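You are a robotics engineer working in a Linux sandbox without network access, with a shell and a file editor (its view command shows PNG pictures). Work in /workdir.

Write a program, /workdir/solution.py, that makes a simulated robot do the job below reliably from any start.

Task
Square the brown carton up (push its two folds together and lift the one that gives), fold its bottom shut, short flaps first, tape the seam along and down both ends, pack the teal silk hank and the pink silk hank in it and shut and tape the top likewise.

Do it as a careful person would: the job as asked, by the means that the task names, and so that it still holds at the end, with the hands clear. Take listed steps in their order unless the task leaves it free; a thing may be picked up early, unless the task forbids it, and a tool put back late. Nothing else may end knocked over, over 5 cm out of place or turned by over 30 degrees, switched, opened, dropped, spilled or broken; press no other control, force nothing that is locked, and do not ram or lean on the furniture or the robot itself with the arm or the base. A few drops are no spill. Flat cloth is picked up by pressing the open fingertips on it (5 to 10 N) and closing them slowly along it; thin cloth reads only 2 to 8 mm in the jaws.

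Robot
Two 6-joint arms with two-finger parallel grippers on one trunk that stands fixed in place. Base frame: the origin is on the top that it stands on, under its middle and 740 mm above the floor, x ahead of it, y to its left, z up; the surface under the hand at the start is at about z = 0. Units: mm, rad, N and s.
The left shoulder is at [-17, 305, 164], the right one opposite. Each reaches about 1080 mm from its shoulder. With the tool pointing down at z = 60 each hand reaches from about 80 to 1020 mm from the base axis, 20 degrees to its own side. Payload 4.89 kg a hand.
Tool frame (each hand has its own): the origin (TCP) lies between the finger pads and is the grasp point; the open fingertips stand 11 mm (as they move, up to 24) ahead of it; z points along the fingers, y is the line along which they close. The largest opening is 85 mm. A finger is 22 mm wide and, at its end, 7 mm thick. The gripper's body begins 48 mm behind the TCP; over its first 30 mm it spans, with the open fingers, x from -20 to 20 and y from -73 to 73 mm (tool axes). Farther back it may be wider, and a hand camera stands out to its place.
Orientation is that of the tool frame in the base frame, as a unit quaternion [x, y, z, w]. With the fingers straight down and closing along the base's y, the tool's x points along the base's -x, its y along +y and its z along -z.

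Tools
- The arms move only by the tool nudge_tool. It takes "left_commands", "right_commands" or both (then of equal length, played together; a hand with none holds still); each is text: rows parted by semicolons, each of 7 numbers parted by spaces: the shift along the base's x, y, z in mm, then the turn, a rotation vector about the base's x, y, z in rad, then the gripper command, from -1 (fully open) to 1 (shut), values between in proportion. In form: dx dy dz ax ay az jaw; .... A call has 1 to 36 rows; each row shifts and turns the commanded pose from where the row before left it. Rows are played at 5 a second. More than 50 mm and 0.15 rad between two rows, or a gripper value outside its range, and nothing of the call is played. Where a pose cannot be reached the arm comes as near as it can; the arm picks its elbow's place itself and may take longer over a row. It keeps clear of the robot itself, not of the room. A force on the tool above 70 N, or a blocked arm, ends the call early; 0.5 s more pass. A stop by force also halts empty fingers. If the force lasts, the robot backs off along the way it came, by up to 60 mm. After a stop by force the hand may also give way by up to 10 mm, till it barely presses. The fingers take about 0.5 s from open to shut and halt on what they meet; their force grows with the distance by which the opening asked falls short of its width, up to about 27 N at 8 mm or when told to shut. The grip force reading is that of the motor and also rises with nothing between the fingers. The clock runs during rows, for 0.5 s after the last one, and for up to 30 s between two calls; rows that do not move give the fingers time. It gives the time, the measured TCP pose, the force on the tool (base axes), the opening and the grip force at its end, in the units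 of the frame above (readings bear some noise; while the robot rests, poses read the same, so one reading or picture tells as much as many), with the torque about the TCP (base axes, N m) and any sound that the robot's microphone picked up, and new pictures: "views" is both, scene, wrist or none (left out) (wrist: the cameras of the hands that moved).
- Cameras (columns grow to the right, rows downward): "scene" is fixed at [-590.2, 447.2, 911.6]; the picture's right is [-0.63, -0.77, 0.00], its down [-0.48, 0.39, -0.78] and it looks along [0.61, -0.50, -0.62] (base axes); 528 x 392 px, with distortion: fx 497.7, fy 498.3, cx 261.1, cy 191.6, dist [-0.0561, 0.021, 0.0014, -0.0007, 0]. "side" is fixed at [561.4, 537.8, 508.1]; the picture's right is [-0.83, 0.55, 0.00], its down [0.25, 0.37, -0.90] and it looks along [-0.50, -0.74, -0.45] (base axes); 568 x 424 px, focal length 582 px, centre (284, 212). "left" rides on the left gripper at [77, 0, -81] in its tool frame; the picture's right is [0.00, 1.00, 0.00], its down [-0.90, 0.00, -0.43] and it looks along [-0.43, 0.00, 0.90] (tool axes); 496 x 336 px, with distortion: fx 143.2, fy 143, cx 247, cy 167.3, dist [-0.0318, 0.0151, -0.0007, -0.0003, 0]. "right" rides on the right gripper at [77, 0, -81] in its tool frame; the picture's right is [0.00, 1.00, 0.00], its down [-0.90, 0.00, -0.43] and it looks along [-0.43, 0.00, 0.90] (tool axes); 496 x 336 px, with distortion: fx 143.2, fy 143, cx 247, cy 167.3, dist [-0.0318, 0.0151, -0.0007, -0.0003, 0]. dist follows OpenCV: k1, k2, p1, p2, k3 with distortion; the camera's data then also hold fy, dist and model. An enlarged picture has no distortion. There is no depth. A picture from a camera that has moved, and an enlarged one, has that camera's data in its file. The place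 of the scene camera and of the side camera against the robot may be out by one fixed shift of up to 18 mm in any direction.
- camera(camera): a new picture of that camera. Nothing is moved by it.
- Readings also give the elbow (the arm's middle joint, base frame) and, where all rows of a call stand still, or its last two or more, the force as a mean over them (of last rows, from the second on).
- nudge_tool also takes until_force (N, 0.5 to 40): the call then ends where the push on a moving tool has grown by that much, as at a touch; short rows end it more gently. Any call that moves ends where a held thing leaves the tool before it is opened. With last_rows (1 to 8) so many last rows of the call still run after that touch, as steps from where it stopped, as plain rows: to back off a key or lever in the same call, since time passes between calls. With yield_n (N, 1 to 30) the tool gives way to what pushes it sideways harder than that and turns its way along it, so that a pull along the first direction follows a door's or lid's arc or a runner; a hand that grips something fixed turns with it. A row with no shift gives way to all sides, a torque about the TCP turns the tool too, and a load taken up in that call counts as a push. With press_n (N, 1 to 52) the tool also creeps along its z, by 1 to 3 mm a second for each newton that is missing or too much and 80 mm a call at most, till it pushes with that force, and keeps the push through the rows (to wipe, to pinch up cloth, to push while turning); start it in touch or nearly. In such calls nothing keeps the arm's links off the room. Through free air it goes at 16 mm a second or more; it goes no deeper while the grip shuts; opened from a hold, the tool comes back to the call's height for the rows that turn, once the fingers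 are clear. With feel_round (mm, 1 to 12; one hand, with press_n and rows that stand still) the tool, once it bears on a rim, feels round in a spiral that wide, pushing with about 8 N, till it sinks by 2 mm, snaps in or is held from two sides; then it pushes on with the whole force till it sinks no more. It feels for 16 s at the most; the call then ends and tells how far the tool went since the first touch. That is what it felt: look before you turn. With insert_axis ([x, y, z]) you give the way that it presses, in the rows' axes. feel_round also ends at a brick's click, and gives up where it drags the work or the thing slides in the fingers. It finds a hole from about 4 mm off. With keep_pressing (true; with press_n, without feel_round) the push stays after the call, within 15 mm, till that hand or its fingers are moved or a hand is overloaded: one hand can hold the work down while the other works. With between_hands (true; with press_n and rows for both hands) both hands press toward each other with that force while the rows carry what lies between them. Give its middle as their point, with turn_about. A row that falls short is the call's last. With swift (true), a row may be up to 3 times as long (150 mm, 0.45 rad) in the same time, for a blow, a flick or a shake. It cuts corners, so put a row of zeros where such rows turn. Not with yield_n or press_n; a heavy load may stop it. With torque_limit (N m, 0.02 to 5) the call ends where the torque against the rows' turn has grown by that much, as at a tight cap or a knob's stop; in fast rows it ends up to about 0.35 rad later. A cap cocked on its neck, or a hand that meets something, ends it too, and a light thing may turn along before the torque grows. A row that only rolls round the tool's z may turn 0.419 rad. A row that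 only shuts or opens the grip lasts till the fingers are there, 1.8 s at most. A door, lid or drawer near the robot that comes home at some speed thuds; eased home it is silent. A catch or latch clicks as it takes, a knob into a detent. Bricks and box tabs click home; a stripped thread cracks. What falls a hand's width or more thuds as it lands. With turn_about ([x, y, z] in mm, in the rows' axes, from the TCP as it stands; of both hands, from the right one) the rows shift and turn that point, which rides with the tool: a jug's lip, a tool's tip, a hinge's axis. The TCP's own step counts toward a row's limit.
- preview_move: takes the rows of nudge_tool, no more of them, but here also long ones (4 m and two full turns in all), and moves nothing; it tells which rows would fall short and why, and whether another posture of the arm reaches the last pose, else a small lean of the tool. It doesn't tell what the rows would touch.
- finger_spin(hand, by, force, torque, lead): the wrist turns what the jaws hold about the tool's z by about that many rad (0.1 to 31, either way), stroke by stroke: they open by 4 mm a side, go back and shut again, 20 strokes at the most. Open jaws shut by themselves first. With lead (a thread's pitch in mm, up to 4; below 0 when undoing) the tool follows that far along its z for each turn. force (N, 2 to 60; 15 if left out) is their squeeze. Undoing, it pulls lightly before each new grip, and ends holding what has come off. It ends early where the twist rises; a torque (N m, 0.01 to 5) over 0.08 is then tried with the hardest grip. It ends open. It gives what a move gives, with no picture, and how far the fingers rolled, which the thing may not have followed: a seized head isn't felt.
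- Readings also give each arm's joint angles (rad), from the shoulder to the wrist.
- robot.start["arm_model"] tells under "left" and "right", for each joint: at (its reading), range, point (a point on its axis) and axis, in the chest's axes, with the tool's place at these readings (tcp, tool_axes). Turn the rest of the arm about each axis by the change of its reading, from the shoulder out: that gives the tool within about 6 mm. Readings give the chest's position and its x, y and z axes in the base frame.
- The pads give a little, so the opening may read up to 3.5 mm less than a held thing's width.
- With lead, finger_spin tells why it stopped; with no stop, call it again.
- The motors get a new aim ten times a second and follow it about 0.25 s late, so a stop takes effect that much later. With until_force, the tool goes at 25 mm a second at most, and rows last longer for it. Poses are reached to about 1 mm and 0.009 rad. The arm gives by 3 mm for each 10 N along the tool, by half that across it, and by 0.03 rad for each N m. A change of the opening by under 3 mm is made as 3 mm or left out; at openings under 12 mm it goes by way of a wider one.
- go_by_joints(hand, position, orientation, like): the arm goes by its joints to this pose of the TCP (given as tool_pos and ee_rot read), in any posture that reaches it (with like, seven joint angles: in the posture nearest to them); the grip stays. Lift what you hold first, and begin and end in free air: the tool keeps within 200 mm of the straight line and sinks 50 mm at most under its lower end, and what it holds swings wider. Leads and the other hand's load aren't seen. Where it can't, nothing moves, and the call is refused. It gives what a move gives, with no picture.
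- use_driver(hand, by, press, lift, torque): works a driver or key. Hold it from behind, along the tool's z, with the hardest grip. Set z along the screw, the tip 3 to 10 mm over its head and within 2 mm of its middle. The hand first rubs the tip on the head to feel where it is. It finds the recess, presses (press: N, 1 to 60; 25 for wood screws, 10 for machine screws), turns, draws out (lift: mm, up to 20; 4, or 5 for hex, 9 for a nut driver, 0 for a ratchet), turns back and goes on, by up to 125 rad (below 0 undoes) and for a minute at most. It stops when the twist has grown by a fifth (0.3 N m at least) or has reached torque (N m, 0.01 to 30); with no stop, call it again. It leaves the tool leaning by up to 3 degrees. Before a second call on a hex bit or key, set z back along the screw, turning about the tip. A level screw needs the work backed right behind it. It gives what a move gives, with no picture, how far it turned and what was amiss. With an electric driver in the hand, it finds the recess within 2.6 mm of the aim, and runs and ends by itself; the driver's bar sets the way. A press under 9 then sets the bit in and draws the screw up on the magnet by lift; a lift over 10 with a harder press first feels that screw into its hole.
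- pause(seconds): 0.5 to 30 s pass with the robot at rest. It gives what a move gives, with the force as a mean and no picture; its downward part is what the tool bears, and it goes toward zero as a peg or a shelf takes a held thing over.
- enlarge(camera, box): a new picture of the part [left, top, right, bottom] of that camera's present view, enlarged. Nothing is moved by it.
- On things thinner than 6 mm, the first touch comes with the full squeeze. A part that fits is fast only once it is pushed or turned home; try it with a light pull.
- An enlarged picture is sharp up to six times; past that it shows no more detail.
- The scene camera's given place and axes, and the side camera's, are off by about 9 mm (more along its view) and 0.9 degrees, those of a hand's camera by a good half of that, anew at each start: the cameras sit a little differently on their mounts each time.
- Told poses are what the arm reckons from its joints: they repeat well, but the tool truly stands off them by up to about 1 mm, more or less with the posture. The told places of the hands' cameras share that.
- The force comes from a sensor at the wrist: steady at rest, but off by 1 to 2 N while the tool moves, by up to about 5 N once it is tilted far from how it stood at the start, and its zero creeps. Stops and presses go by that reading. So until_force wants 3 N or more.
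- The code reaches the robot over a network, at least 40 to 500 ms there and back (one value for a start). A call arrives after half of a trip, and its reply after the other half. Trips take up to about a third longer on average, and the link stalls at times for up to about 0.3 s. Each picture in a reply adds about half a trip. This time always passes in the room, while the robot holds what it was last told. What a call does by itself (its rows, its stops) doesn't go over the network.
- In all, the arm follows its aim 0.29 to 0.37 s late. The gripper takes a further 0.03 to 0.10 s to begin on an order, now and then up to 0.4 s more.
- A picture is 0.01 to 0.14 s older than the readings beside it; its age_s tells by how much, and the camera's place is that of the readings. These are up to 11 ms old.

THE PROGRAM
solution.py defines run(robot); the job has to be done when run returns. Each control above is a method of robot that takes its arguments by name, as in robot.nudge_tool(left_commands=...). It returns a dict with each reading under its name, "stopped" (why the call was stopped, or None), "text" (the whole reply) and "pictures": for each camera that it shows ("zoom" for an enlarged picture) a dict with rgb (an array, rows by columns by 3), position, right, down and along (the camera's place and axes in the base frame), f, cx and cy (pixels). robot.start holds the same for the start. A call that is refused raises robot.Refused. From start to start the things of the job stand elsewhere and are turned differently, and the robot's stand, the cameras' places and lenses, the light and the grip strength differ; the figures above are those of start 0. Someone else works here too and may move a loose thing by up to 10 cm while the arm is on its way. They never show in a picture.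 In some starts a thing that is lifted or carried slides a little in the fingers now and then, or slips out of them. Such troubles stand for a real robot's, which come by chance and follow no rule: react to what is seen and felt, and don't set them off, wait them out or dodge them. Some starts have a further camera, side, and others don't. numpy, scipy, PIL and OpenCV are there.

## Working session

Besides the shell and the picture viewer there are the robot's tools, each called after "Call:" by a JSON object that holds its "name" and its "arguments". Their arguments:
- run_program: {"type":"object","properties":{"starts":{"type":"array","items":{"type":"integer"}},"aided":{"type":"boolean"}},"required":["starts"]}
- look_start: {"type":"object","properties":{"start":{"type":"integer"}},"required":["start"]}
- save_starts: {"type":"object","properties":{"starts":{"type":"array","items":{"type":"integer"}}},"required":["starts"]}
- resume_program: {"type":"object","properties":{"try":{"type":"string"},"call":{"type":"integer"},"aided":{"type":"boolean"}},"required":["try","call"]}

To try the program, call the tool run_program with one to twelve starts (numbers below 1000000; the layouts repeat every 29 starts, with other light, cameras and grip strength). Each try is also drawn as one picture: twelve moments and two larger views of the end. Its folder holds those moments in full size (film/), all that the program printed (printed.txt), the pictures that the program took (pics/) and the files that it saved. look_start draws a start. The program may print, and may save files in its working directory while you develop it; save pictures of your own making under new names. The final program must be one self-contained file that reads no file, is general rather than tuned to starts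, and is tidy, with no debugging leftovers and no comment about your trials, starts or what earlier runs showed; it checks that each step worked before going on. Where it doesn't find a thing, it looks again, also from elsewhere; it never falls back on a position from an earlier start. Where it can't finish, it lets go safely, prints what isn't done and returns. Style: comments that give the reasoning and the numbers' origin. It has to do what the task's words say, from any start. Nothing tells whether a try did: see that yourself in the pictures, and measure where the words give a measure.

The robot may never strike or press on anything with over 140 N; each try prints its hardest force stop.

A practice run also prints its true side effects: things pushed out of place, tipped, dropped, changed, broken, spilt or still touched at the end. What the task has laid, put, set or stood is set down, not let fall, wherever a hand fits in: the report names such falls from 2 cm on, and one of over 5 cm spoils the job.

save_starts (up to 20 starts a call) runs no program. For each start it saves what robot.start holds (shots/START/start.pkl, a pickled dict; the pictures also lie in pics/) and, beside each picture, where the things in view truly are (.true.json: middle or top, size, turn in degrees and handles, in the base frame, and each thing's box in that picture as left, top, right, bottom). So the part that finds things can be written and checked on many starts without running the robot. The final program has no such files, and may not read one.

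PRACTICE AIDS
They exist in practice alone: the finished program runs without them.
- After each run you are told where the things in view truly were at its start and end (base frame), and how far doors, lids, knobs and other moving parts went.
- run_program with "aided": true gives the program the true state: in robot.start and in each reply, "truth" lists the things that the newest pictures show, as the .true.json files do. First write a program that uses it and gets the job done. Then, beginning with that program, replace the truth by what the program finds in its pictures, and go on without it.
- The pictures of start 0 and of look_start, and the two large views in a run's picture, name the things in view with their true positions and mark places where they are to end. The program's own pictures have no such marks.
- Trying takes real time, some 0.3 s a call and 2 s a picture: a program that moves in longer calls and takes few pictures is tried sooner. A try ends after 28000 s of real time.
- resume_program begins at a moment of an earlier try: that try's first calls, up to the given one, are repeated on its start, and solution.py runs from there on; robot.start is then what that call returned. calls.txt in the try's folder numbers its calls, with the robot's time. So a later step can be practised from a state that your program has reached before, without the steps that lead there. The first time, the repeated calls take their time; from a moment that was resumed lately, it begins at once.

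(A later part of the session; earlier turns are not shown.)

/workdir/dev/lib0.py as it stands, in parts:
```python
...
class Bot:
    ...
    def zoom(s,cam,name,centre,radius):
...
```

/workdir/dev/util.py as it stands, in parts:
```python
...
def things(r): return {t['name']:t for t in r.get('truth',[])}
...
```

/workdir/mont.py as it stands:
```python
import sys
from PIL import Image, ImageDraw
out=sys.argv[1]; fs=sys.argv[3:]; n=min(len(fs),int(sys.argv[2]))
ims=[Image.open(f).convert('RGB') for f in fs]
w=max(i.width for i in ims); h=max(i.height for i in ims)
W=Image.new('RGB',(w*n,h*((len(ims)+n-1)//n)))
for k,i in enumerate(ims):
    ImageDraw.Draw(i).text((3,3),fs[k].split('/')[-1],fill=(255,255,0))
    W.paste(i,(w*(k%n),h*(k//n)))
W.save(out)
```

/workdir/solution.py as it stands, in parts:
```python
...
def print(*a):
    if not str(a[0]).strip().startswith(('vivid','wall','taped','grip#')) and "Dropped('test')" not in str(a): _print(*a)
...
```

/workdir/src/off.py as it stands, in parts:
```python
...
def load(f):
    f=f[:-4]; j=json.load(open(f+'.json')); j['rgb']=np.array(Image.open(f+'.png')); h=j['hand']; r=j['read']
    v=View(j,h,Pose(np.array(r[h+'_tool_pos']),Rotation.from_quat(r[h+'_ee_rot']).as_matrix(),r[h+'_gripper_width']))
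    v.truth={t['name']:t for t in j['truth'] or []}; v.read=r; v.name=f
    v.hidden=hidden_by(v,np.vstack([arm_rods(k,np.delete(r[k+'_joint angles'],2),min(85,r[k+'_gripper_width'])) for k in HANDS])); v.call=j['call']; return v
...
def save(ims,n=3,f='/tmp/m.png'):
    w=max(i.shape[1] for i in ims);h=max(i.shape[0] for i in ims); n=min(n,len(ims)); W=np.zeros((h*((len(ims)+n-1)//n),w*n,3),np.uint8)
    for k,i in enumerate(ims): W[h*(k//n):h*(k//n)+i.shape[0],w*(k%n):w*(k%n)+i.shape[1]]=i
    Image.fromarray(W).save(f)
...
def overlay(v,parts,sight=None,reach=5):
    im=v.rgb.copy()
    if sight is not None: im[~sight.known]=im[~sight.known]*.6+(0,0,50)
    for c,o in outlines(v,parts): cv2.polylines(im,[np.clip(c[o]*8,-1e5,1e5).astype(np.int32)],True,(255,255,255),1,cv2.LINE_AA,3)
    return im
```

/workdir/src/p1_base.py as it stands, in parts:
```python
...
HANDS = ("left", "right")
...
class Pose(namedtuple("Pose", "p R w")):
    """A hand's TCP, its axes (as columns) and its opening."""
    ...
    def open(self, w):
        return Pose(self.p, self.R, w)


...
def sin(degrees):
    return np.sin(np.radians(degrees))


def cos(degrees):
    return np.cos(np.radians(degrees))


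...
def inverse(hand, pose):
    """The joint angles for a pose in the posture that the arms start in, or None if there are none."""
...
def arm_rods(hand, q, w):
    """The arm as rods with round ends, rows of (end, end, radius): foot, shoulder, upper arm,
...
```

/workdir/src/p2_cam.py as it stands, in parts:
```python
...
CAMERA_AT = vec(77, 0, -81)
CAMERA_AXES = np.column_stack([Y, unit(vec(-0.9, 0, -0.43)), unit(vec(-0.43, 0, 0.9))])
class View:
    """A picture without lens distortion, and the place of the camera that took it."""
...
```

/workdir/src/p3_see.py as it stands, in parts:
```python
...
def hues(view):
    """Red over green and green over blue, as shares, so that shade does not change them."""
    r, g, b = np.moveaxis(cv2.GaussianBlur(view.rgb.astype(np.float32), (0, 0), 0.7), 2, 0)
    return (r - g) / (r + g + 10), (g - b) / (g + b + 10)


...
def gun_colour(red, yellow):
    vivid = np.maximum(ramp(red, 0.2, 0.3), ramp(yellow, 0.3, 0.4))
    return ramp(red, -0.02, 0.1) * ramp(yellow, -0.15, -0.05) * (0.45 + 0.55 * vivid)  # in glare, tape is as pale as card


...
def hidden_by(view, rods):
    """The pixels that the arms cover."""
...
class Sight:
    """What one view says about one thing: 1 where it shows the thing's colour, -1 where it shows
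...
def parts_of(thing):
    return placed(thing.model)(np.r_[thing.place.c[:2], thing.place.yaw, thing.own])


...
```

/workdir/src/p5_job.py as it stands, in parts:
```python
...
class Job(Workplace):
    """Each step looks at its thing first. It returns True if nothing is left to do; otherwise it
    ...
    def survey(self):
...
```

View /workdir/start0/pics/000_scene.png

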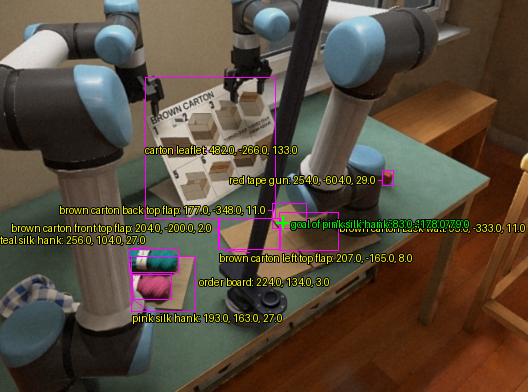

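```bash
cd /workdir/src && cat > fin <<'EOF'
#!/bin/bash
cd /workdir/src; cat p?_*.py | grep -v "print('  " > ../solution.py; python3 -m py_compile ../solution.py; wc -l ../solution.py
EOF
chmod +x fin; ./fin; cp -r /workdir/src /workdir/bak/src_065
```

```text
1748 ../solution.py
```

Call:
{"name": "run_program", "arguments": {"starts": [100,101,102,103]}}

```text
start 100: the program ran to its end; ended at 869 s after 377 calls; force stops 0; side effects: none; picture: runs/066_start100/film.png
truly, at the start (base frame, mm): brown carton middle [170.0, -207.0, 2.0], turned -67.0 degrees; teal silk hank middle [195.0, 33.0, 27.0], turned -178.0 degrees; brown carton inside top [134.0, -222.0, 79.0], turned -67.0 degrees; pink silk hank middle [192.0, 119.0, 27.0], turned -178.0 degrees; carton leaflet middle [501.0, -257.0, 133.0], turned -85.0 degrees; red tape gun middle [192.0, -554.0, 29.0], turned -1.0 degrees; brown carton right top flap middle [317.0, -345.0, 4.0], turned to -0.0 degrees (shut 90.0, open 0.0); brown carton right wall middle [244.0, -377.0, 4.0], turned to 2.0 degrees (shut 90.0, open 0.0); brown carton back top flap middle [307.0, -311.0, 11.0], turned to 0.0 degrees (shut 90.0, open 0.0); brown carton front top flap middle [247.0, -173.0, 2.0], turned to 0.0 degrees (shut 90.0, open 0.0); brown carton left top flap middle [230.0, -143.0, 8.0], turned to 0.0 degrees (shut 90.0, open 0.0); brown carton back wall middle [230.0, -344.0, 11.0], turned to 178.0 degrees (shut 90.0, open 0.0); brown carton right bottom flap middle [170.0, -408.0, 4.0], turned to -0.0 degrees (shut 90.0, open 0.0); brown carton back bottom flap middle [153.0, -377.0, 11.0], turned to 0.0 degrees (shut 90.0, open 0.0); order board middle [193.0, 76.0, 3.0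], turned 92.0 degrees; brown carton left wall middle [156.0, -174.0, 8.0], turned to 2.0 degrees (shut 90.0, open 0.0)
truly, at the end (base frame, mm): brown carton middle [211.0, -208.0, 47.0], turned 179.0 degrees; teal silk hank middle [243.0, -129.0, 28.0], turned 90.0 degrees; brown carton inside top [212.0, -132.0, 8.0], turned 179.0 degrees; pink silk hank middle [184.0, -133.0, 27.0], turned -90.0 degrees; carton leaflet middle [502.0, -259.0, 133.0], turned -86.0 degrees; blue towel middle [288.0, 371.0, 18.0], its own corners [[219.0, 286.0, 11.0], [267.0, 335.0, 1.0], [326.0, 451.0, 1.0], [207.0, 353.0, 1.0]], 20% lying open; brown carton left top flap middle [285.0, -133.0, 89.0], turned to 90.0 degrees (shut 90.0, open 0.0)
truly, parts that move: brown carton right top flap turns from 90 (shut) to 0 (open) degrees: -0 at the start, -0 to 158.1 on the way, 90 at the end; brown carton right wall turns from 90 (shut) to 0 (open) degrees: 2 at the start, 2 to 135 on the way, 89.2 at the end; brown carton back top flap turns from 90 (shut) to 0 (open) degrees: 0 at the start, -69.9 to 90.3 on the way, 90.3 at the end; brown carton front top flap turns from 90 (shut) to 0 (open) degrees: 0 at the start, -68.4 to 90.3 on the way, 90.3 at the end; brown carton left top flap turns from 90 (shut) to 0 (open) degrees: 0 at the start, 0 to 159.9 on the way, 90 at the end; brown carton back wall turns from 90 (shut) to 0 (open) degrees: 178 at the start, 45 to 178 on the way, 90.8 at the end; brown carton right bottom flap turns from 90 (shut) to 0 (open) degrees: -0 at the start, -0 to 164.3 on the way, 89.8 at the end; brown carton back bottom flap turns from 90 (shut) to 0 (open) degrees: 0 at the start, 0 to 90.3 on the way, 90 at the end

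start 101: the program ran to its end; ended at 743 s after 366 calls; force stops 0; side effects: none; picture: runs/066_start101/film.png
truly, at the start (base frame, mm): brown carton middle [115.0, -170.0, 2.0], turned -90.0 degrees; teal silk hank middle [124.0, 77.0, 27.0], turned 94.0 degrees; brown carton inside top [75.0, -170.0, 79.0], turned -90.0 degrees; pink silk hank middle [210.0, 83.0, 27.0], turned 94.0 degrees; carton leaflet middle [480.0, -200.0, 133.0], turned -90.0 degrees; red tape gun middle [151.0, -570.0, 29.0], turned 0.0 degrees; brown carton left top flap middle [195.0, -135.0, 8.0], turned to 0.0 degrees (shut 90.0, open 0.0); brown carton back top flap middle [199.0, -320.0, 11.0], turned to 0.0 degrees (shut 90.0, open 0.0); order board middle [167.0, 80.0, 3.0], turned 4.0 degrees; brown carton front top flap middle [199.0, -170.0, 2.0], turned to 0.0 degrees (shut 90.0, open 0.0)
truly, at the end (base frame, mm): brown carton middle [245.0, -218.0, 47.0], turned -179.0 degrees; teal silk hank middle [275.0, -141.0, 28.0], turned -89.0 degrees; brown carton inside top [244.0, -142.0, 8.0], turned -179.0 degrees; pink silk hank middle [214.0, -141.0, 27.0], turned -89.0 degrees; carton leaflet middle [483.0, -196.0, 133.0], turned -90.0 degrees; blue towel middle [288.0, 371.0, 18.0], its own corners [[218.0, 286.0, 11.0], [267.0, 335.0, 1.0], [326.0, 451.0, 1.0], [205.0, 351.0, 1.0]], 20% lying open; brown carton left top flap middle [317.0, -141.0, 89.0], turned to 90.0 degrees (shut 90.0, open 0.0); brown carton front top flap middle [244.0, -180.0, 93.0], turned to 90.3 degrees (shut 90.0, open 0.0); brown carton left wall middle [355.0, -140.0, 47.0], turned to 89.6 degrees (shut 90.0, open 0.0)
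truly, parts that move: brown carton left top flap turns from 90 (shut) to 0 (open) degrees: 0 at the start, 0 to 159.6 on the way, 90 at the end; brown carton back top flap turns from 90 (shut) to 0 (open) degrees: 0 at the start, -69.8 to 90.3 on the way, 90.3 at the end; brown carton front top flap turns from 90 (shut) to 0 (open) degrees: 0 at the start, -68.6 to 90.3 on the way, 90.3 at the end; brown carton back wall turns from 90 (shut) to 0 (open) degrees: 178 at the start, 45.3 to 178 on the way, 90.4 at the end; brown carton back bottom flap turns from 90 (shut) to 0 (open) degrees: 0 at the start, 0 to 90.3 on the way, 90 at the end; brown carton left wall turns from 90 (shut) to 0 (open) degrees: 2 at the start, 2 to 134.7 on the way, 89.6 at the end; brown carton left bottom flap turns from 90 (shut) to 0 (open) degrees: 0 at the start, 0 to 163.1 on the way, 89.7 at the end; brown carton front bottom flap turns from 90 (shut) to 0 (open) degrees: 0 at the start, 0 to 90.3 on the way, 90 at the end

start 102: the program ran to its end; ended at 1011 s after 525 calls; force stops 0; side effects: post gun on the floor; picture: runs/066_start102/film.png
truly, at the start (base frame, mm): brown carton middle [157.0, -165.0, 2.0], turned -90.0 degrees; teal silk hank middle [259.0, 170.0, 27.0], turned -43.0 degrees; brown carton inside top [117.0, -165.0, 79.0], turned -90.0 degrees; pink silk hank middle [200.0, 107.0, 27.0], turned -43.0 degrees; carton leaflet middle [503.0, -250.0, 133.0], turned -84.0 degrees; brown carton back top flap middle [240.0, -315.0, 11.0], turned to 0.0 degrees (shut 90.0, open 0.0); order board middle [230.0, 138.0, 3.0], turned -133.0 degrees
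truly, at the end (base frame, mm): brown carton middle [467.0, -72.0, 47.0], turned -179.0 degrees; teal silk hank middle [496.0, 7.0, 27.0], turned -89.0 degrees; brown carton inside top [466.0, 5.0, 8.0], turned -179.0 degrees; pink silk hank middle [435.0, 7.0, 28.0], turned -89.0 degrees; blue towel middle [289.0, 370.0, 18.0], its own corners [[228.0, 282.0, 6.0], [267.0, 335.0, 1.0], [325.0, 451.0, 1.0], [207.0, 354.0, 1.0]], 19% lying open; carton leaflet middle [623.0, 324.0, 133.0], turned -90.0 degrees; brown carton back top flap middle [465.0, 44.0, 93.0], turned to 90.3 degrees (shut 90.0, open 0.0); brown carton back wall middle [465.0, 82.0, 47.0], turned to 90.3 degrees (shut 90.0, open 0.0); brown carton right top flap middle [392.0, 4.0, 89.0], turned to 90.0 degrees (shut 90.0, open 0.0); order board middle [230.0, 138.0, 3.0], turned -133.0 degrees; brown carton right wall middle [354.0, 4.0, 47.0], turned to 89.7 degrees (shut 90.0, open 0.0); brown carton left top flap middle [540.0, 6.0, 89.0], turned to 90.0 degrees (shut 90.0, open 0.0); brown carton front top flap middle [467.0, -34.0, 93.0], turned to 90.3 degrees (shut 90.0, open 0.0)
truly, parts that move: brown carton back top flap turns from 90 (shut) to 0 (open) degrees: 0 at the start, -70.4 to 90.3 on the way, 90.3 at the end; brown carton back wall turns from 90 (shut) to 0 (open) degrees: 178 at the start, 45.2 to 178 on the way, 90.3 at the end; brown carton front top flap turns from 90 (shut) to 0 (open) degrees: 0 at the start, -67.9 to 90.3 on the way, 90.3 at the end; brown carton left top flap turns from 90 (shut) to 0 (open) degrees: 0 at the start, 0 to 160.4 on the way, 90 at the end; brown carton left wall turns from 90 (shut) to 0 (open) degrees: 2 at the start, 2 to 134.8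 on the way, 89.7 at the end; brown carton left bottom flap turns from 90 (shut) to 0 (open) degrees: 0 at the start, 0 to 161 on the way, 89.7 at the end; brown carton front bottom flap turns from 90 (shut) to 0 (open) degrees: 0 at the start, 0 to 90.3 on the way, 90 at the end; brown carton back bottom flap turns from 90 (shut) to 0 (open) degrees: 0 at the start, 0 to 90.3 on the way, 90 at the end
Could not put the gun back: the gun is nowhere to be seen. Not done: put the gun back, move the carton aside, put the leaflet back

start 103: the program ran to its end; ended at 796 s after 393 calls; force stops 0; side effects: none; picture: runs/066_start103/film.png
truly, at the start (base frame, mm): brown carton middle [133.0, -177.0, 2.0], turned -93.0 degrees; teal silk hank middle [248.0, 129.0, 27.0], turned -75.0 degrees; brown carton inside top [94.0, -175.0, 79.0], turned -93.0 degrees; pink silk hank middle [165.0, 106.0, 27.0], turned -75.0 degrees; carton leaflet middle [454.0, -209.0, 133.0], turned -96.0 degrees; red tape gun middle [219.0, -596.0, 29.0], turned 11.0 degrees; brown carton right top flap middle [204.0, -365.0, 4.0], turned to -0.0 degrees (shut 90.0, open 0.0); brown carton back top flap middle [210.0, -330.0, 11.0], turned to 0.0 degrees (shut 90.0, open 0.0); brown carton back wall middle [126.0, -326.0, 11.0], turned to 178.0 degrees (shut 90.0, open 0.0); brown carton front top flap middle [217.0, -181.0, 2.0], turned to 0.0 degrees (shut 90.0, open 0.0)
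truly, at the end (base frame, mm): brown carton middle [211.0, -208.0, 47.0], turned 180.0 degrees; teal silk hank middle [242.0, -131.0, 28.0], turned 91.0 degrees; brown carton inside top [212.0, -131.0, 8.0], turned 180.0 degrees; pink silk hank middle [182.0, -132.0, 27.0], turned 91.0 degrees; carton leaflet middle [457.0, -209.0, 133.0], turned -96.0 degrees; blue towel middle [288.0, 371.0, 18.0], its own corners [[219.0, 285.0, 11.0], [267.0, 335.0, 1.0], [326.0, 451.0, 1.0], [205.0, 353.0, 1.0]], 20% lying open; brown carton left top flap middle [284.0, -132.0, 89.0], turned to 90.0 degrees (shut 90.0, open 0.0); order board middle [206.0, 118.0, 3.0], turned -165.0 degrees
truly, parts that move: brown carton right top flap turns from 90 (shut) to 0 (open) degrees: -0 at the start, -0 to 158.9 on the way, 90 at the end; brown carton back top flap turns from 90 (shut) to 0 (open) degrees: 0 at the start, -70.6 to 90.3 on the way, 90.3 at the end; brown carton back wall turns from 90 (shut) to 0 (open) degrees: 178 at the start, 45.1 to 178 on the way, 91 at the end; brown carton front top flap turns from 90 (shut) to 0 (open) degrees: 0 at the start, -66.3 to 90.3 on the way, 90.3 at the end; brown carton left top flap turns from 90 (shut) to 0 (open) degrees: 0 at the start, 0 to 160 on the way, 90 at the end; brown carton back bottom flap turns from 90 (shut) to 0 (open) degrees: 0 at the start, 0 to 90.3 on the way, 90 at the end; brown carton left wall turns from 90 (shut) to 0 (open) degrees: 2 at the start, 2 to 134.9 on the way, 89 at the end; brown carton front bottom flap turns from 90 (shut) to 0 (open) degrees: 0 at the start, 0 to 90.3 on the way, 90 at the end
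```

View /workdir/runs/066_start102/film.png

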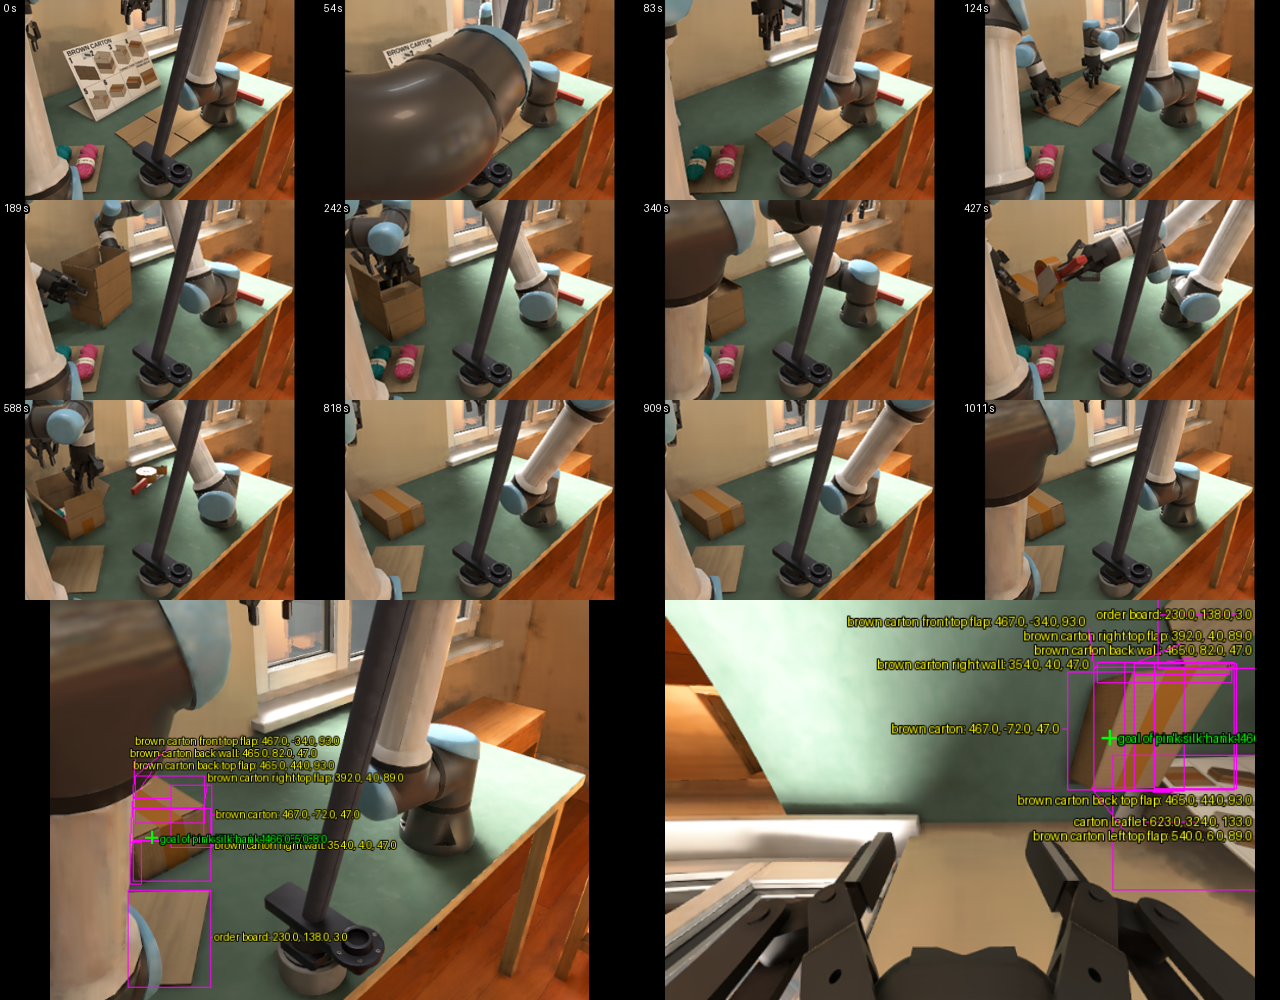

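```bash
cd /workdir/runs/066_start102; ls; ls pics | wc -l; ls pics | tail -5; head -5 calls.txt | cut -c1-200; grep -n -iE "thud|stopp" calls.txt | cut -c1-160 | head -20
```

```text
calls.txt
film
film.png
pics
printed.txt
solution.py
450
570_right.png
572_left.json
572_left.png
573_right.json
573_right.png
1 1.1 s pause
2 3.5 s nudge_tool
3 3.6 s camera
4 3.8 s camera
5 6.9 s nudge_tool
```

```bash
cd /workdir/runs/066_start102; awk '$2>725 && $2<835' calls.txt | tr '\n' ';'; echo; ls pics/*.png | sed 's/pics.//; s/.png//' | tail -118 | head -30 | tr '\n' ' '; cat $(ls pics/*zoom.json | tail -1)
```

```text
353 731.1 s nudge_tool;354 734.5 s nudge_tool;355 735.7 s nudge_tool;356 737.5 s nudge_tool;357 740.1 s nudge_tool;358 740.2 s enlarge;359 742.9 s nudge_tool;360 743.0 s enlarge;361 746.0 s nudge_tool;362 746.1 s enlarge;363 750.8 s nudge_tool;364 750.9 s enlarge;365 755.4 s nudge_tool;366 755.5 s camera;367 755.8 s camera;368 758.8 s nudge_tool;369 759.0 s camera;370 759.1 s camera;371 762.5 s nudge_tool;372 762.6 s camera;373 762.8 s camera;374 765.7 s nudge_tool;375 765.8 s camera;376 766.0 s camera;377 772.9 s nudge_tool;378 773.0 s camera;379 773.2 s camera;380 776.7 s nudge_tool;381 776.8 s camera;382 777.0 s camera;383 779.9 s nudge_tool;384 781.3 s nudge_tool;385 785.5 s nudge_tool;386 785.6 s enlarge;387 788.4 s nudge_tool;388 788.5 s enlarge;389 791.4 s nudge_tool;390 791.6 s enlarge;391 796.3 s nudge_tool;392 796.4 s enlarge;393 800.9 s nudge_tool;394 801.0 s camera;395 801.2 s camera;396 804.2 s nudge_tool;397 804.3 s camera;398 804.5 s camera;399 807.9 s nudge_tool;400 808.0 s camera;401 808.1 s camera;402 811.0 s nudge_tool;403 811.2 s camera;404 811.4 s camera;405 818.3 s nudge_tool;406 818.4 s camera;407 818.6 s camera;408 822.1 s nudge_tool;409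 822.2 s camera;410 822.4 s camera;411 825.4 s nudge_tool;412 826.8 s nudge_tool;413 831.2 s nudge_tool;414 831.3 s enlarge;415 834.1 s nudge_tool;416 834.2 s enlarge;
336_zoom 337_zoom 342_zoom 343_zoom 346_zoom 347_zoom 354_zoom 355_zoom 357_zoom 359_zoom 361_zoom 362_zoom 365_zoom 370_right 373_right 381_zoom 382_zoom 385_zoom 386_zoom 388_zoom 390_zoom 393_zoom 404_zoom 406_zoom 408_zoom 410_zoom 412_left 413_right 415_left 416_right {"position": [131.6, -663.3, 430.5], "right": [-0.7577, 0.433, 0.4883], "down": [0.5778, 0.7927, 0.1939], "along": [-0.3031, 0.4292, -0.8509], "f": 352.8, "cx": 288.9, "cy": 311.2, "age_s": 0.036}
```

```bash
cd /workdir/runs/066_start102; awk '$2>690 && $2<742' calls.txt | tr '\n' ';'; cd pics; python3 /workdir/mont.py /tmp/m.png 3 385_zoom.png 386_zoom.png 388_zoom.png 390_zoom.png 393_zoom.png 404_zoom.png 406_zoom.png 408_zoom.png 410_zoom.png;  python3 -c "
from PIL import Image
i=Image.open('/tmp/m.png'); print(i.size); i.resize((i.width*2//3,i.height*2//3)).save('/tmp/m.png')"; cat 393_zoom.json; grep -l . /workdir/shots/15/pics/*.true.json | head -1; python3 - <<'E'
import json,glob
for f in glob.glob('/workdir/shots/15/pics/*.true.json'):
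    for t in json.load(open(f))['things']:
        if 'gun' in t['name']: print(t)
E
```

```text
335 692.5 s nudge_tool;336 692.6 s enlarge;337 692.8 s enlarge;338 699.2 s nudge_tool;339 700.5 s nudge_tool;340 700.7 s enlarge;341 700.9 s enlarge;342 705.5 s nudge_tool;343 705.6 s enlarge;344 708.9 s nudge_tool;345 709.0 s enlarge;346 714.7 s nudge_tool;347 716.3 s nudge_tool;348 716.4 s enlarge;349 717.9 s nudge_tool;350 720.4 s nudge_tool;351 721.5 s nudge_tool;352 723.1 s nudge_tool;353 731.1 s nudge_tool;354 734.5 s nudge_tool;355 735.7 s nudge_tool;356 737.5 s nudge_tool;357 740.1 s nudge_tool;358 740.2 s enlarge;(1488, 993)
{"position": [501.5, -474.5, 241.5], "right": [-0.7745, 0.6325, 0.0004], "down": [0.6324, 0.7742, 0.0253], "along": [0.0157, 0.0198, -0.9997], "f": 181.3, "cx": 203.4, "cy": 116.9, "age_s": 0.036}/workdir/shots/15/pics/000_left.true.json
```

View /tmp/m.png

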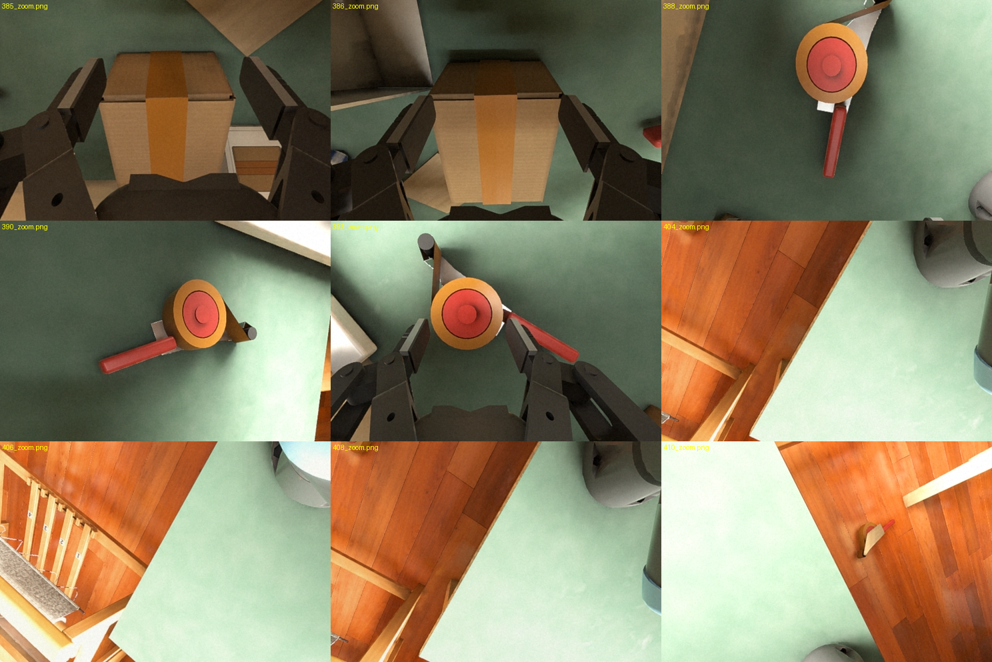

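```bash
cd /workdir/runs/066_start102/pics; ls *.png | head -24 | tr '\n' ' '; python3 /workdir/mont.py /tmp/m.png 3 $(ls *_right.png | sed -n 2,7p); cat 404_zoom.json; echo; cat /workdir/src/off.py | head -50
```

```text
000_left.png 000_right.png 000_scene.png 000_side.png 003_left.png 004_right.png 007_left.png 008_right.png 010_left.png 011_right.png 014_left.png 015_right.png 018_left.png 019_right.png 021_left.png 022_right.png 025_zoom.png 027_zoom.png 031_zoom.png 041_zoom.png 043_zoom.png 046_zoom.png 048_zoom.png 051_zoom.png {"position": [-117.3, -641.8, 430.6], "right": [0.8652, 0.5015, -0.0012], "down": [0.4533, -0.7811, 0.4293], "along": [0.2143, -0.372, -0.9032], "f": 325.6, "cx": 195.6, "cy": 289.3, "age_s": 0.033}
import glob,json,sys,time,os
from PIL import Image
for f in ('p1_base','p2_cam','p3_see','p4_cell','p5_job'):
    if os.path.exists(f'/workdir/src/{f}.py'): exec(open(f'/workdir/src/{f}.py').read())
np.set_printoptions(suppress=True, precision=2, linewidth=200)
def load(f):
    f=f[:-4]; j=json.load(open(f+'.json')); j['rgb']=np.array(Image.open(f+'.png')); h=j['hand']; r=j['read']
    v=View(j,h,Pose(np.array(r[h+'_tool_pos']),Rotation.from_quat(r[h+'_ee_rot']).as_matrix(),r[h+'_gripper_width']))
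    v.truth={t['name']:t for t in j['truth'] or []}; v.read=r; v.name=f
    v.hidden=hidden_by(v,np.vstack([arm_rods(k,np.delete(r[k+'_joint angles'],2),min(85,r[k+'_gripper_width'])) for k in HANDS])); v.call=j['call']; return v
def ortho(v,o,a,b,ra,rb,s=3,grid=20):
    u=np.arange(ra[0],ra[1],1/s); w=np.arange(rb[1],rb[0],-1/s)
    m=v.project(np.array(o)+u[None,:,None]*np.array(a)+w[:,None,None]*np.array(b)).astype(np.float32)
    im=cv2.remap(v.rgb,m[...,0],m[...,1],cv2.INTER_LINEAR); ov=im.copy()
    if grid:
        for t in range(int(np.ceil(ra[0]/grid))*grid,ra[1],grid):
            x=int((t-ra[0])*s); cv2.line(ov,(x,0),(x,im.shape[0]),(255,255,255),1); [cv2.putText(i,str(t),(x+2,12),0,0.4,(255,255,0)) for i in(im,ov)]
        for t in range(int(np.ceil(rb[0]/grid))*grid,rb[1],grid):
            y=int((rb[1]-t)*s); cv2.line(ov,(0,y),(im.shape[1],y),(255,255,255),1); [cv2.putText(i,str(t),(2,y-2),0,0.4,(255,255,0)) for i in(im,ov)]
    return cv2.addWeighted(im,0.7,ov,0.3,0)
def save(ims,n=3,f='/tmp/m.png'):
    w=max(i.shape[1] for i in ims);h=max(i.shape[0] for i in ims); n=min(n,len(ims)); W=np.zeros((h*((len(ims)+n-1)//n),w*n,3),np.uint8)
    for k,i in enumerate(ims): W[h*(k//n):h*(k//n)+i.shape[0],w*(k%n):w*(k%n)+i.shape[1]]=i
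    Image.fromarray(W).save(f)
sys.path.insert(0,'/workdir/dev'); from lay import layout
import pickle as _pickle
def flaps(T=None):
    return ' '.join('%s=%d'%(''.join(w[0] for w in n[13:].split()).replace('f','F',n.startswith('brown carton front')),round(t['now'])) for n,t in sorted(T.items()) if 'now' in t and abs(t['now'])>1.5 and abs(t['now']-90)>1.5 and n[13:] not in('back wall','right wall'))
exec(open('/workdir/src/dev2.py').read().split('#HOOKS')[0])
def finds(run):
    for d in sorted(glob.glob('/workdir/runs/'+run)):
        for name,calls,models,anywhere,st in _pickle.load(open(d+'/finds.pkl','rb')):
            def get(name=name,calls=calls,models=models,st=st,d=d,anywhere=anywhere):
                j=Job.__new__(Job); restore(j,st); vs=[load(glob.glob(d+'/v%03d_*.png'%c)[0]) for c in calls]; T={}
                for v in vs: v.correct(j.mounts[v.hand]); T.update(v.truth)
                return j,vs,[MODELS[m] if anywhere else MODELS[m]._replace(own=o) for m,o in models],T
            yield d.split('/')[-1],name,calls,[m for m,_ in models],anywhere,get
def overlay(v,parts,sight=None,reach=5):
    im=v.rgb.copy()
    if sight is not None: im[~sight.known]=im[~sight.known]*.6+(0,0,50)
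    for c,o in outlines(v,parts): cv2.polylines(im,[np.clip(c[o]*8,-1e5,1e5).astype(np.int32)],True,(255,255,255),1,cv2.LINE_AA,3)
    return im
```

View /tmp/m.png

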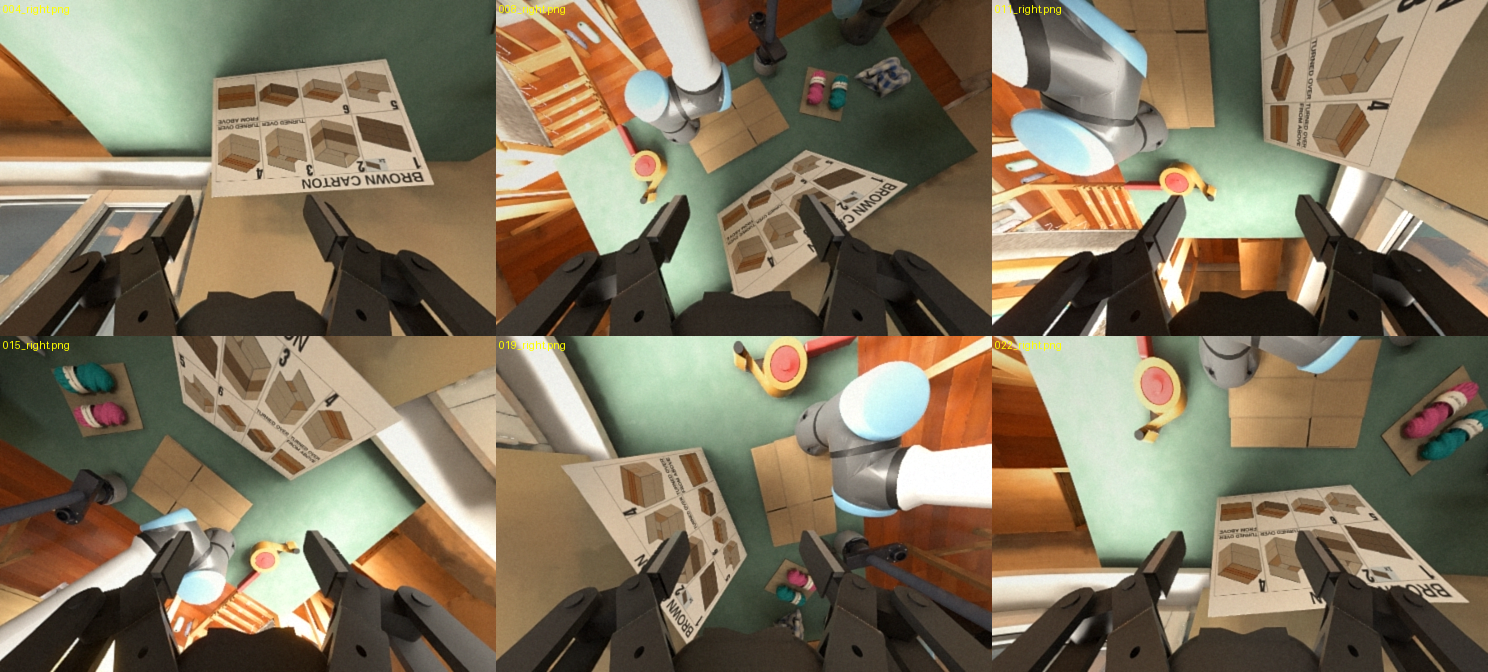

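```bash
cd /workdir/src; cat >> off.py <<'E'
def raw(f):
    j=json.load(open(f[:-4]+'.json')); j['rgb']=np.array(Image.open(f).convert('RGB'))
    R=Rotation.from_matrix(np.column_stack([j[k] for k in('right','down','along')])@CAMERA_AXES.T).as_matrix()
    return j,Pose(np.array(j['position'])-R@CAMERA_AT,R,85)
def raw_sweep(d):
    fs=[f for f in sorted(glob.glob(d+'/pics/*.png')) if f.endswith(('left.png','right.png')) and '/000' not in f][:12]; vs=[]
    for a,b in zip(fs[::2],fs[1::2]):
        js=[raw(a),raw(b)]; rods=np.vstack([arm_rods(h,inverse(h,p),85) for h,(j,p) in zip(HANDS,js)])
        for h,(j,p) in zip(HANDS,js):
            v=View(j,h,p); v.hidden=hidden_by(v,rods); vs.append(v)
    return vs
E
cat > sv.py <<'E'
exec(open('/workdir/src/off.py').read())
for d in sorted(glob.glob('/workdir/runs/'+sys.argv[1])):
    vs=raw_sweep(d); j=Job.__new__(Job); j.things={}; j.board=[]; j.sweep=lambda:vs; out=[]
    def find(name,views,models,anywhere=True):
        FITS.clear(); r=Job.find(j,name,views,models,anywhere); f=FITS[0][0]
        out.append('%s%s %.2f/%.2f d%.1f%s'%(name[0],f.numbers[:3].round().astype(int).tolist(),f.share,f.snug,f.doubt,'' if r else ' NONE')); return r or j.things[name]
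    j.find=find; j.survey(); print(d[-8:],*out)
if len(sys.argv)>2:
    ims=[]
    for v in vs[3::2][:3]:
        s=Sight(v,gun_colour); ims+=[overlay(v,parts_of(j.things['gun']),s)]
    for v in vs[3::2][:3]:
        s=Sight(v,gun_colour); ims+=[np.dstack([(s.score*127+128).astype(np.uint8)]*3)]
    save(ims)
E
python3 sv.py '066*'; python3 sv.py 066_start102 1
```

```text
start100 t[195, 33, -178] 0.84/0.82 d1.1 p[192, 119, 2] 0.86/0.82 d1.2 l[501, -258, -86] 0.89/0.88 d0.3 g[229, -546, 0] 0.97/0.93 d0.7 c[172, -207, -67] 0.97/0.90 d0.4
start101 t[125, 77, -86] 0.85/0.80 d1.1 p[210, 84, -86] 0.85/0.82 d1.1 l[480, -197, -90] 0.90/0.86 d0.3 g[185, -559, 1] 0.85/0.79 d0.8 c[114, -169, -90] 0.98/0.95 d0.5
start102 t[260, 171, -43] 0.84/0.76 d1.3 p[202, 107, -43] 0.85/0.76 d1.2 l[500, -250, -85] 0.83/0.82 d0.3 g[-118, -642, -180] 1.00/0.97 d3.1 c[159, -164, -90] 0.97/0.92 d0.4
start103 t[247, 129, -75] 0.82/0.77 d1.3 p[165, 106, -75] 0.85/0.81 d1.2 l[454, -209, -96] 0.92/0.90 d0.2 g[251, -581, 12] 0.95/0.90 d0.7 c[134, -178, -93] 0.99/0.99 d0.4
start102 t[260, 171, -43] 0.84/0.76 d1.3 p[202, 107, -43] 0.85/0.76 d1.2 l[500, -250, -85] 0.83/0.82 d0.3 g[-118, -642, -180] 1.00/0.97 d3.1 c[159, -164, -90] 0.97/0.92 d0.4
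```

View /tmp/m.png

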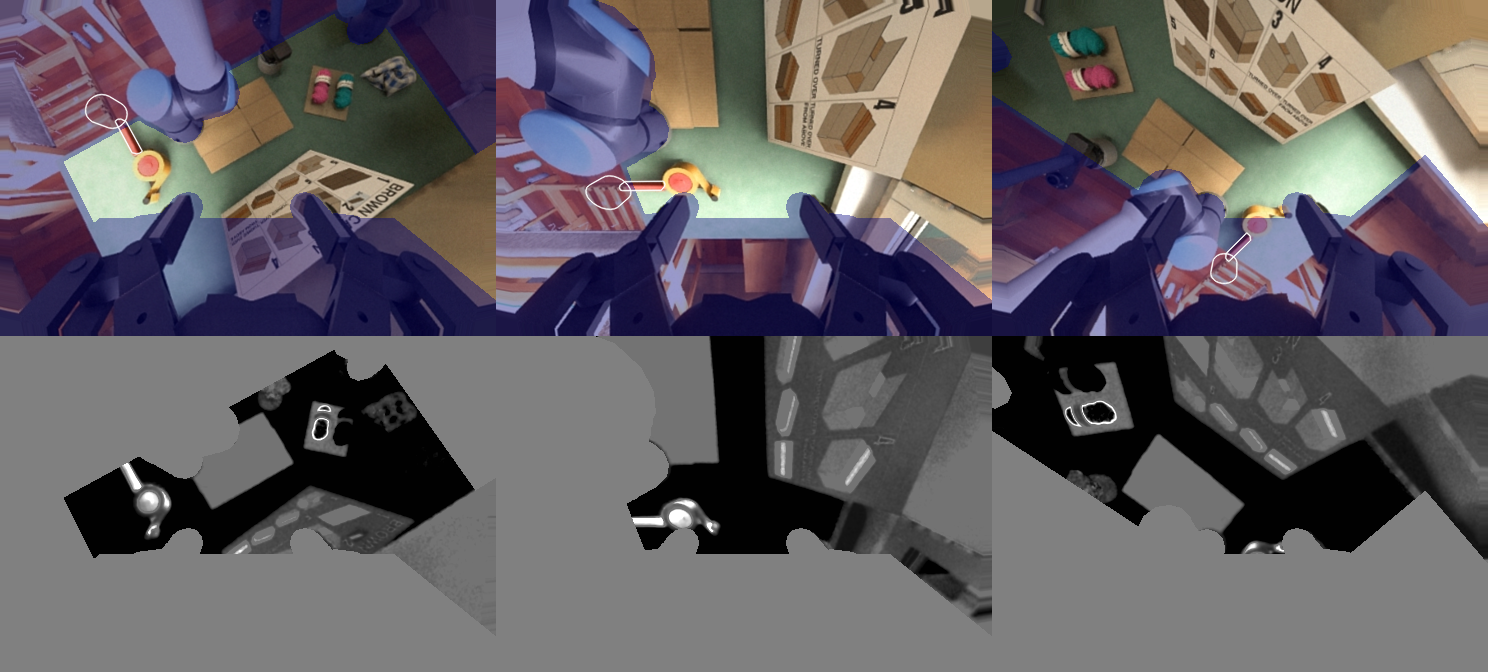

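```bash
cd /workdir/src; python3 - <<'E'
exec(open('/workdir/src/off.py').read())
d='/workdir/runs/066_start102'
vs=raw_sweep(d)
v=vs[9]; r,y=hues(v)
for x in range(250,330,6): print(x,v.rgb[30,x],r[30,x].round(2),y[30,x].round(2),end=' | ')
print()
fs=[f for f in sorted(glob.glob(d+'/pics/*zoom.png')) if raw(f)[0]['position'][1]<-480][:9]
print([f[-12:-9] for f in fs])
fs=fs[-4:]
ims=[]
for f in fs:
    j,p=raw(f); v=View(j,'right',p); ims+=[v.rgb]
for f in fs:
    j,p=raw(f); v=View(j,'right',p); ims+=[np.dstack([(gun_colour(*hues(v))*255).astype(np.uint8)]*3)]
save([cv2.resize(i,None,fx=.7,fy=.7) for i in ims],4)
E
```

```text
250 [111  77  49] 0.15 0.2 | 256 [204 146  67] 0.16 0.34 | 262 [249 231 162] 0.04 0.18 | 268 [245 200 122] 0.1 0.24 | 274 [245 187 120] 0.14 0.21 | 280 [246 140 128] 0.27 0.05 | 286 [242 128 114] 0.3 0.05 | 292 [247 122 107] 0.34 0.07 | 298 [239  93  76] 0.42 0.08 | 304 [225 150  85] 0.2 0.26 | 310 [238 210 134] 0.07 0.23 | 316 [71 70 56] 0.01 0.1 | 322 [88 94 73] -0.03 0.11 | 328 [105 117  95] -0.06 0.1 | 
['165', '167', '171', '175', '183', '190', '196', '201', '205']
```

View /tmp/m.png

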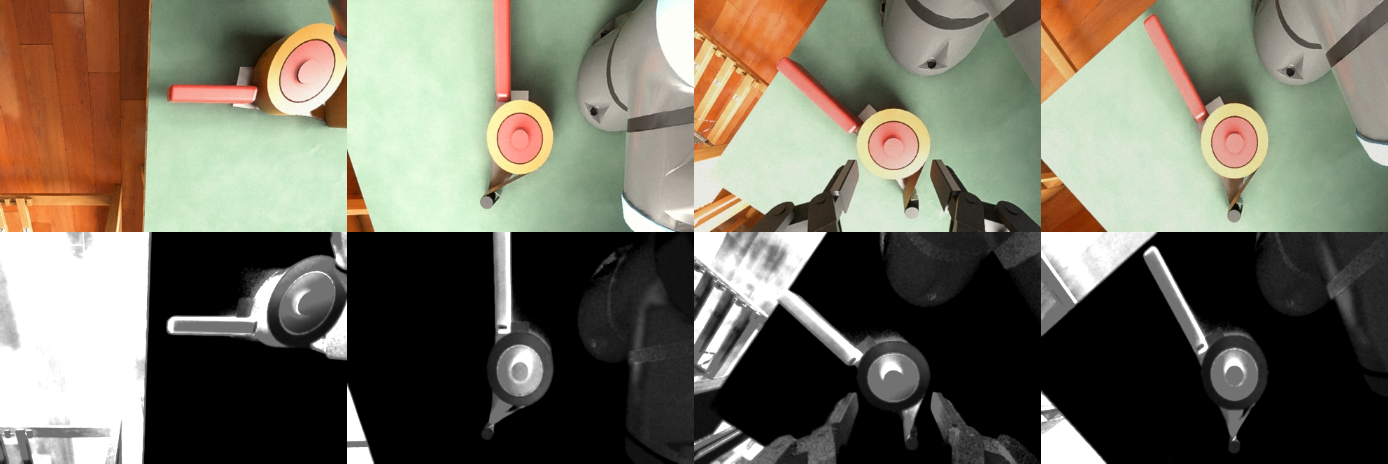

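```bash
cd /workdir/src; python3 - <<'E'
exec(open('/workdir/src/off.py').read())
d='/workdir/runs/066_start102'
im=np.zeros((520,1040,3),np.uint8)
for n,(cx,cy,r) in {'196':(247,197,40),'201':(286,207,45),'205':(278,201,44)}.items():
    a=np.array(Image.open(d+'/pics/%s_zoom.png'%n)); print(n,a.shape,a.reshape(-1,3).max(0),[a[int(cy+r*sin(t)),int(cx+r*cos(t))].tolist() for t in range(0,360,60)],a[250,100],a[cy-25,cx])
for n in('190','196','201','205','390','393'):
    a=cv2.GaussianBlur(np.array(Image.open(d+'/pics/%s_zoom.png'%n)),(0,0),1).reshape(-1,3).astype(int)
    im[515-2*a[:,0],2*a[:,2]]=a; im[515-2*a[:,1],520+2*a[:,2]]=a
save([im])
E
```

```text
196 (331, 496, 3) [255 255 255] [[252, 220, 142], [255, 223, 136], [254, 241, 163], [255, 249, 182], [255, 242, 166], [252, 223, 136]] [235 255 229] [255 137 123]
201 (331, 496, 3) [255 241 234] [[231, 220, 156], [234, 234, 211], [229, 228, 180], [230, 228, 170], [231, 213, 139], [231, 207, 136]] [219 233 212] [231 136 124]
205 (331, 496, 3) [255 239 233] [[233, 225, 165], [229, 222, 157], [233, 233, 177], [232, 232, 177], [227, 222, 157], [231, 216, 149]] [213 229 208] [231 138 124]
```

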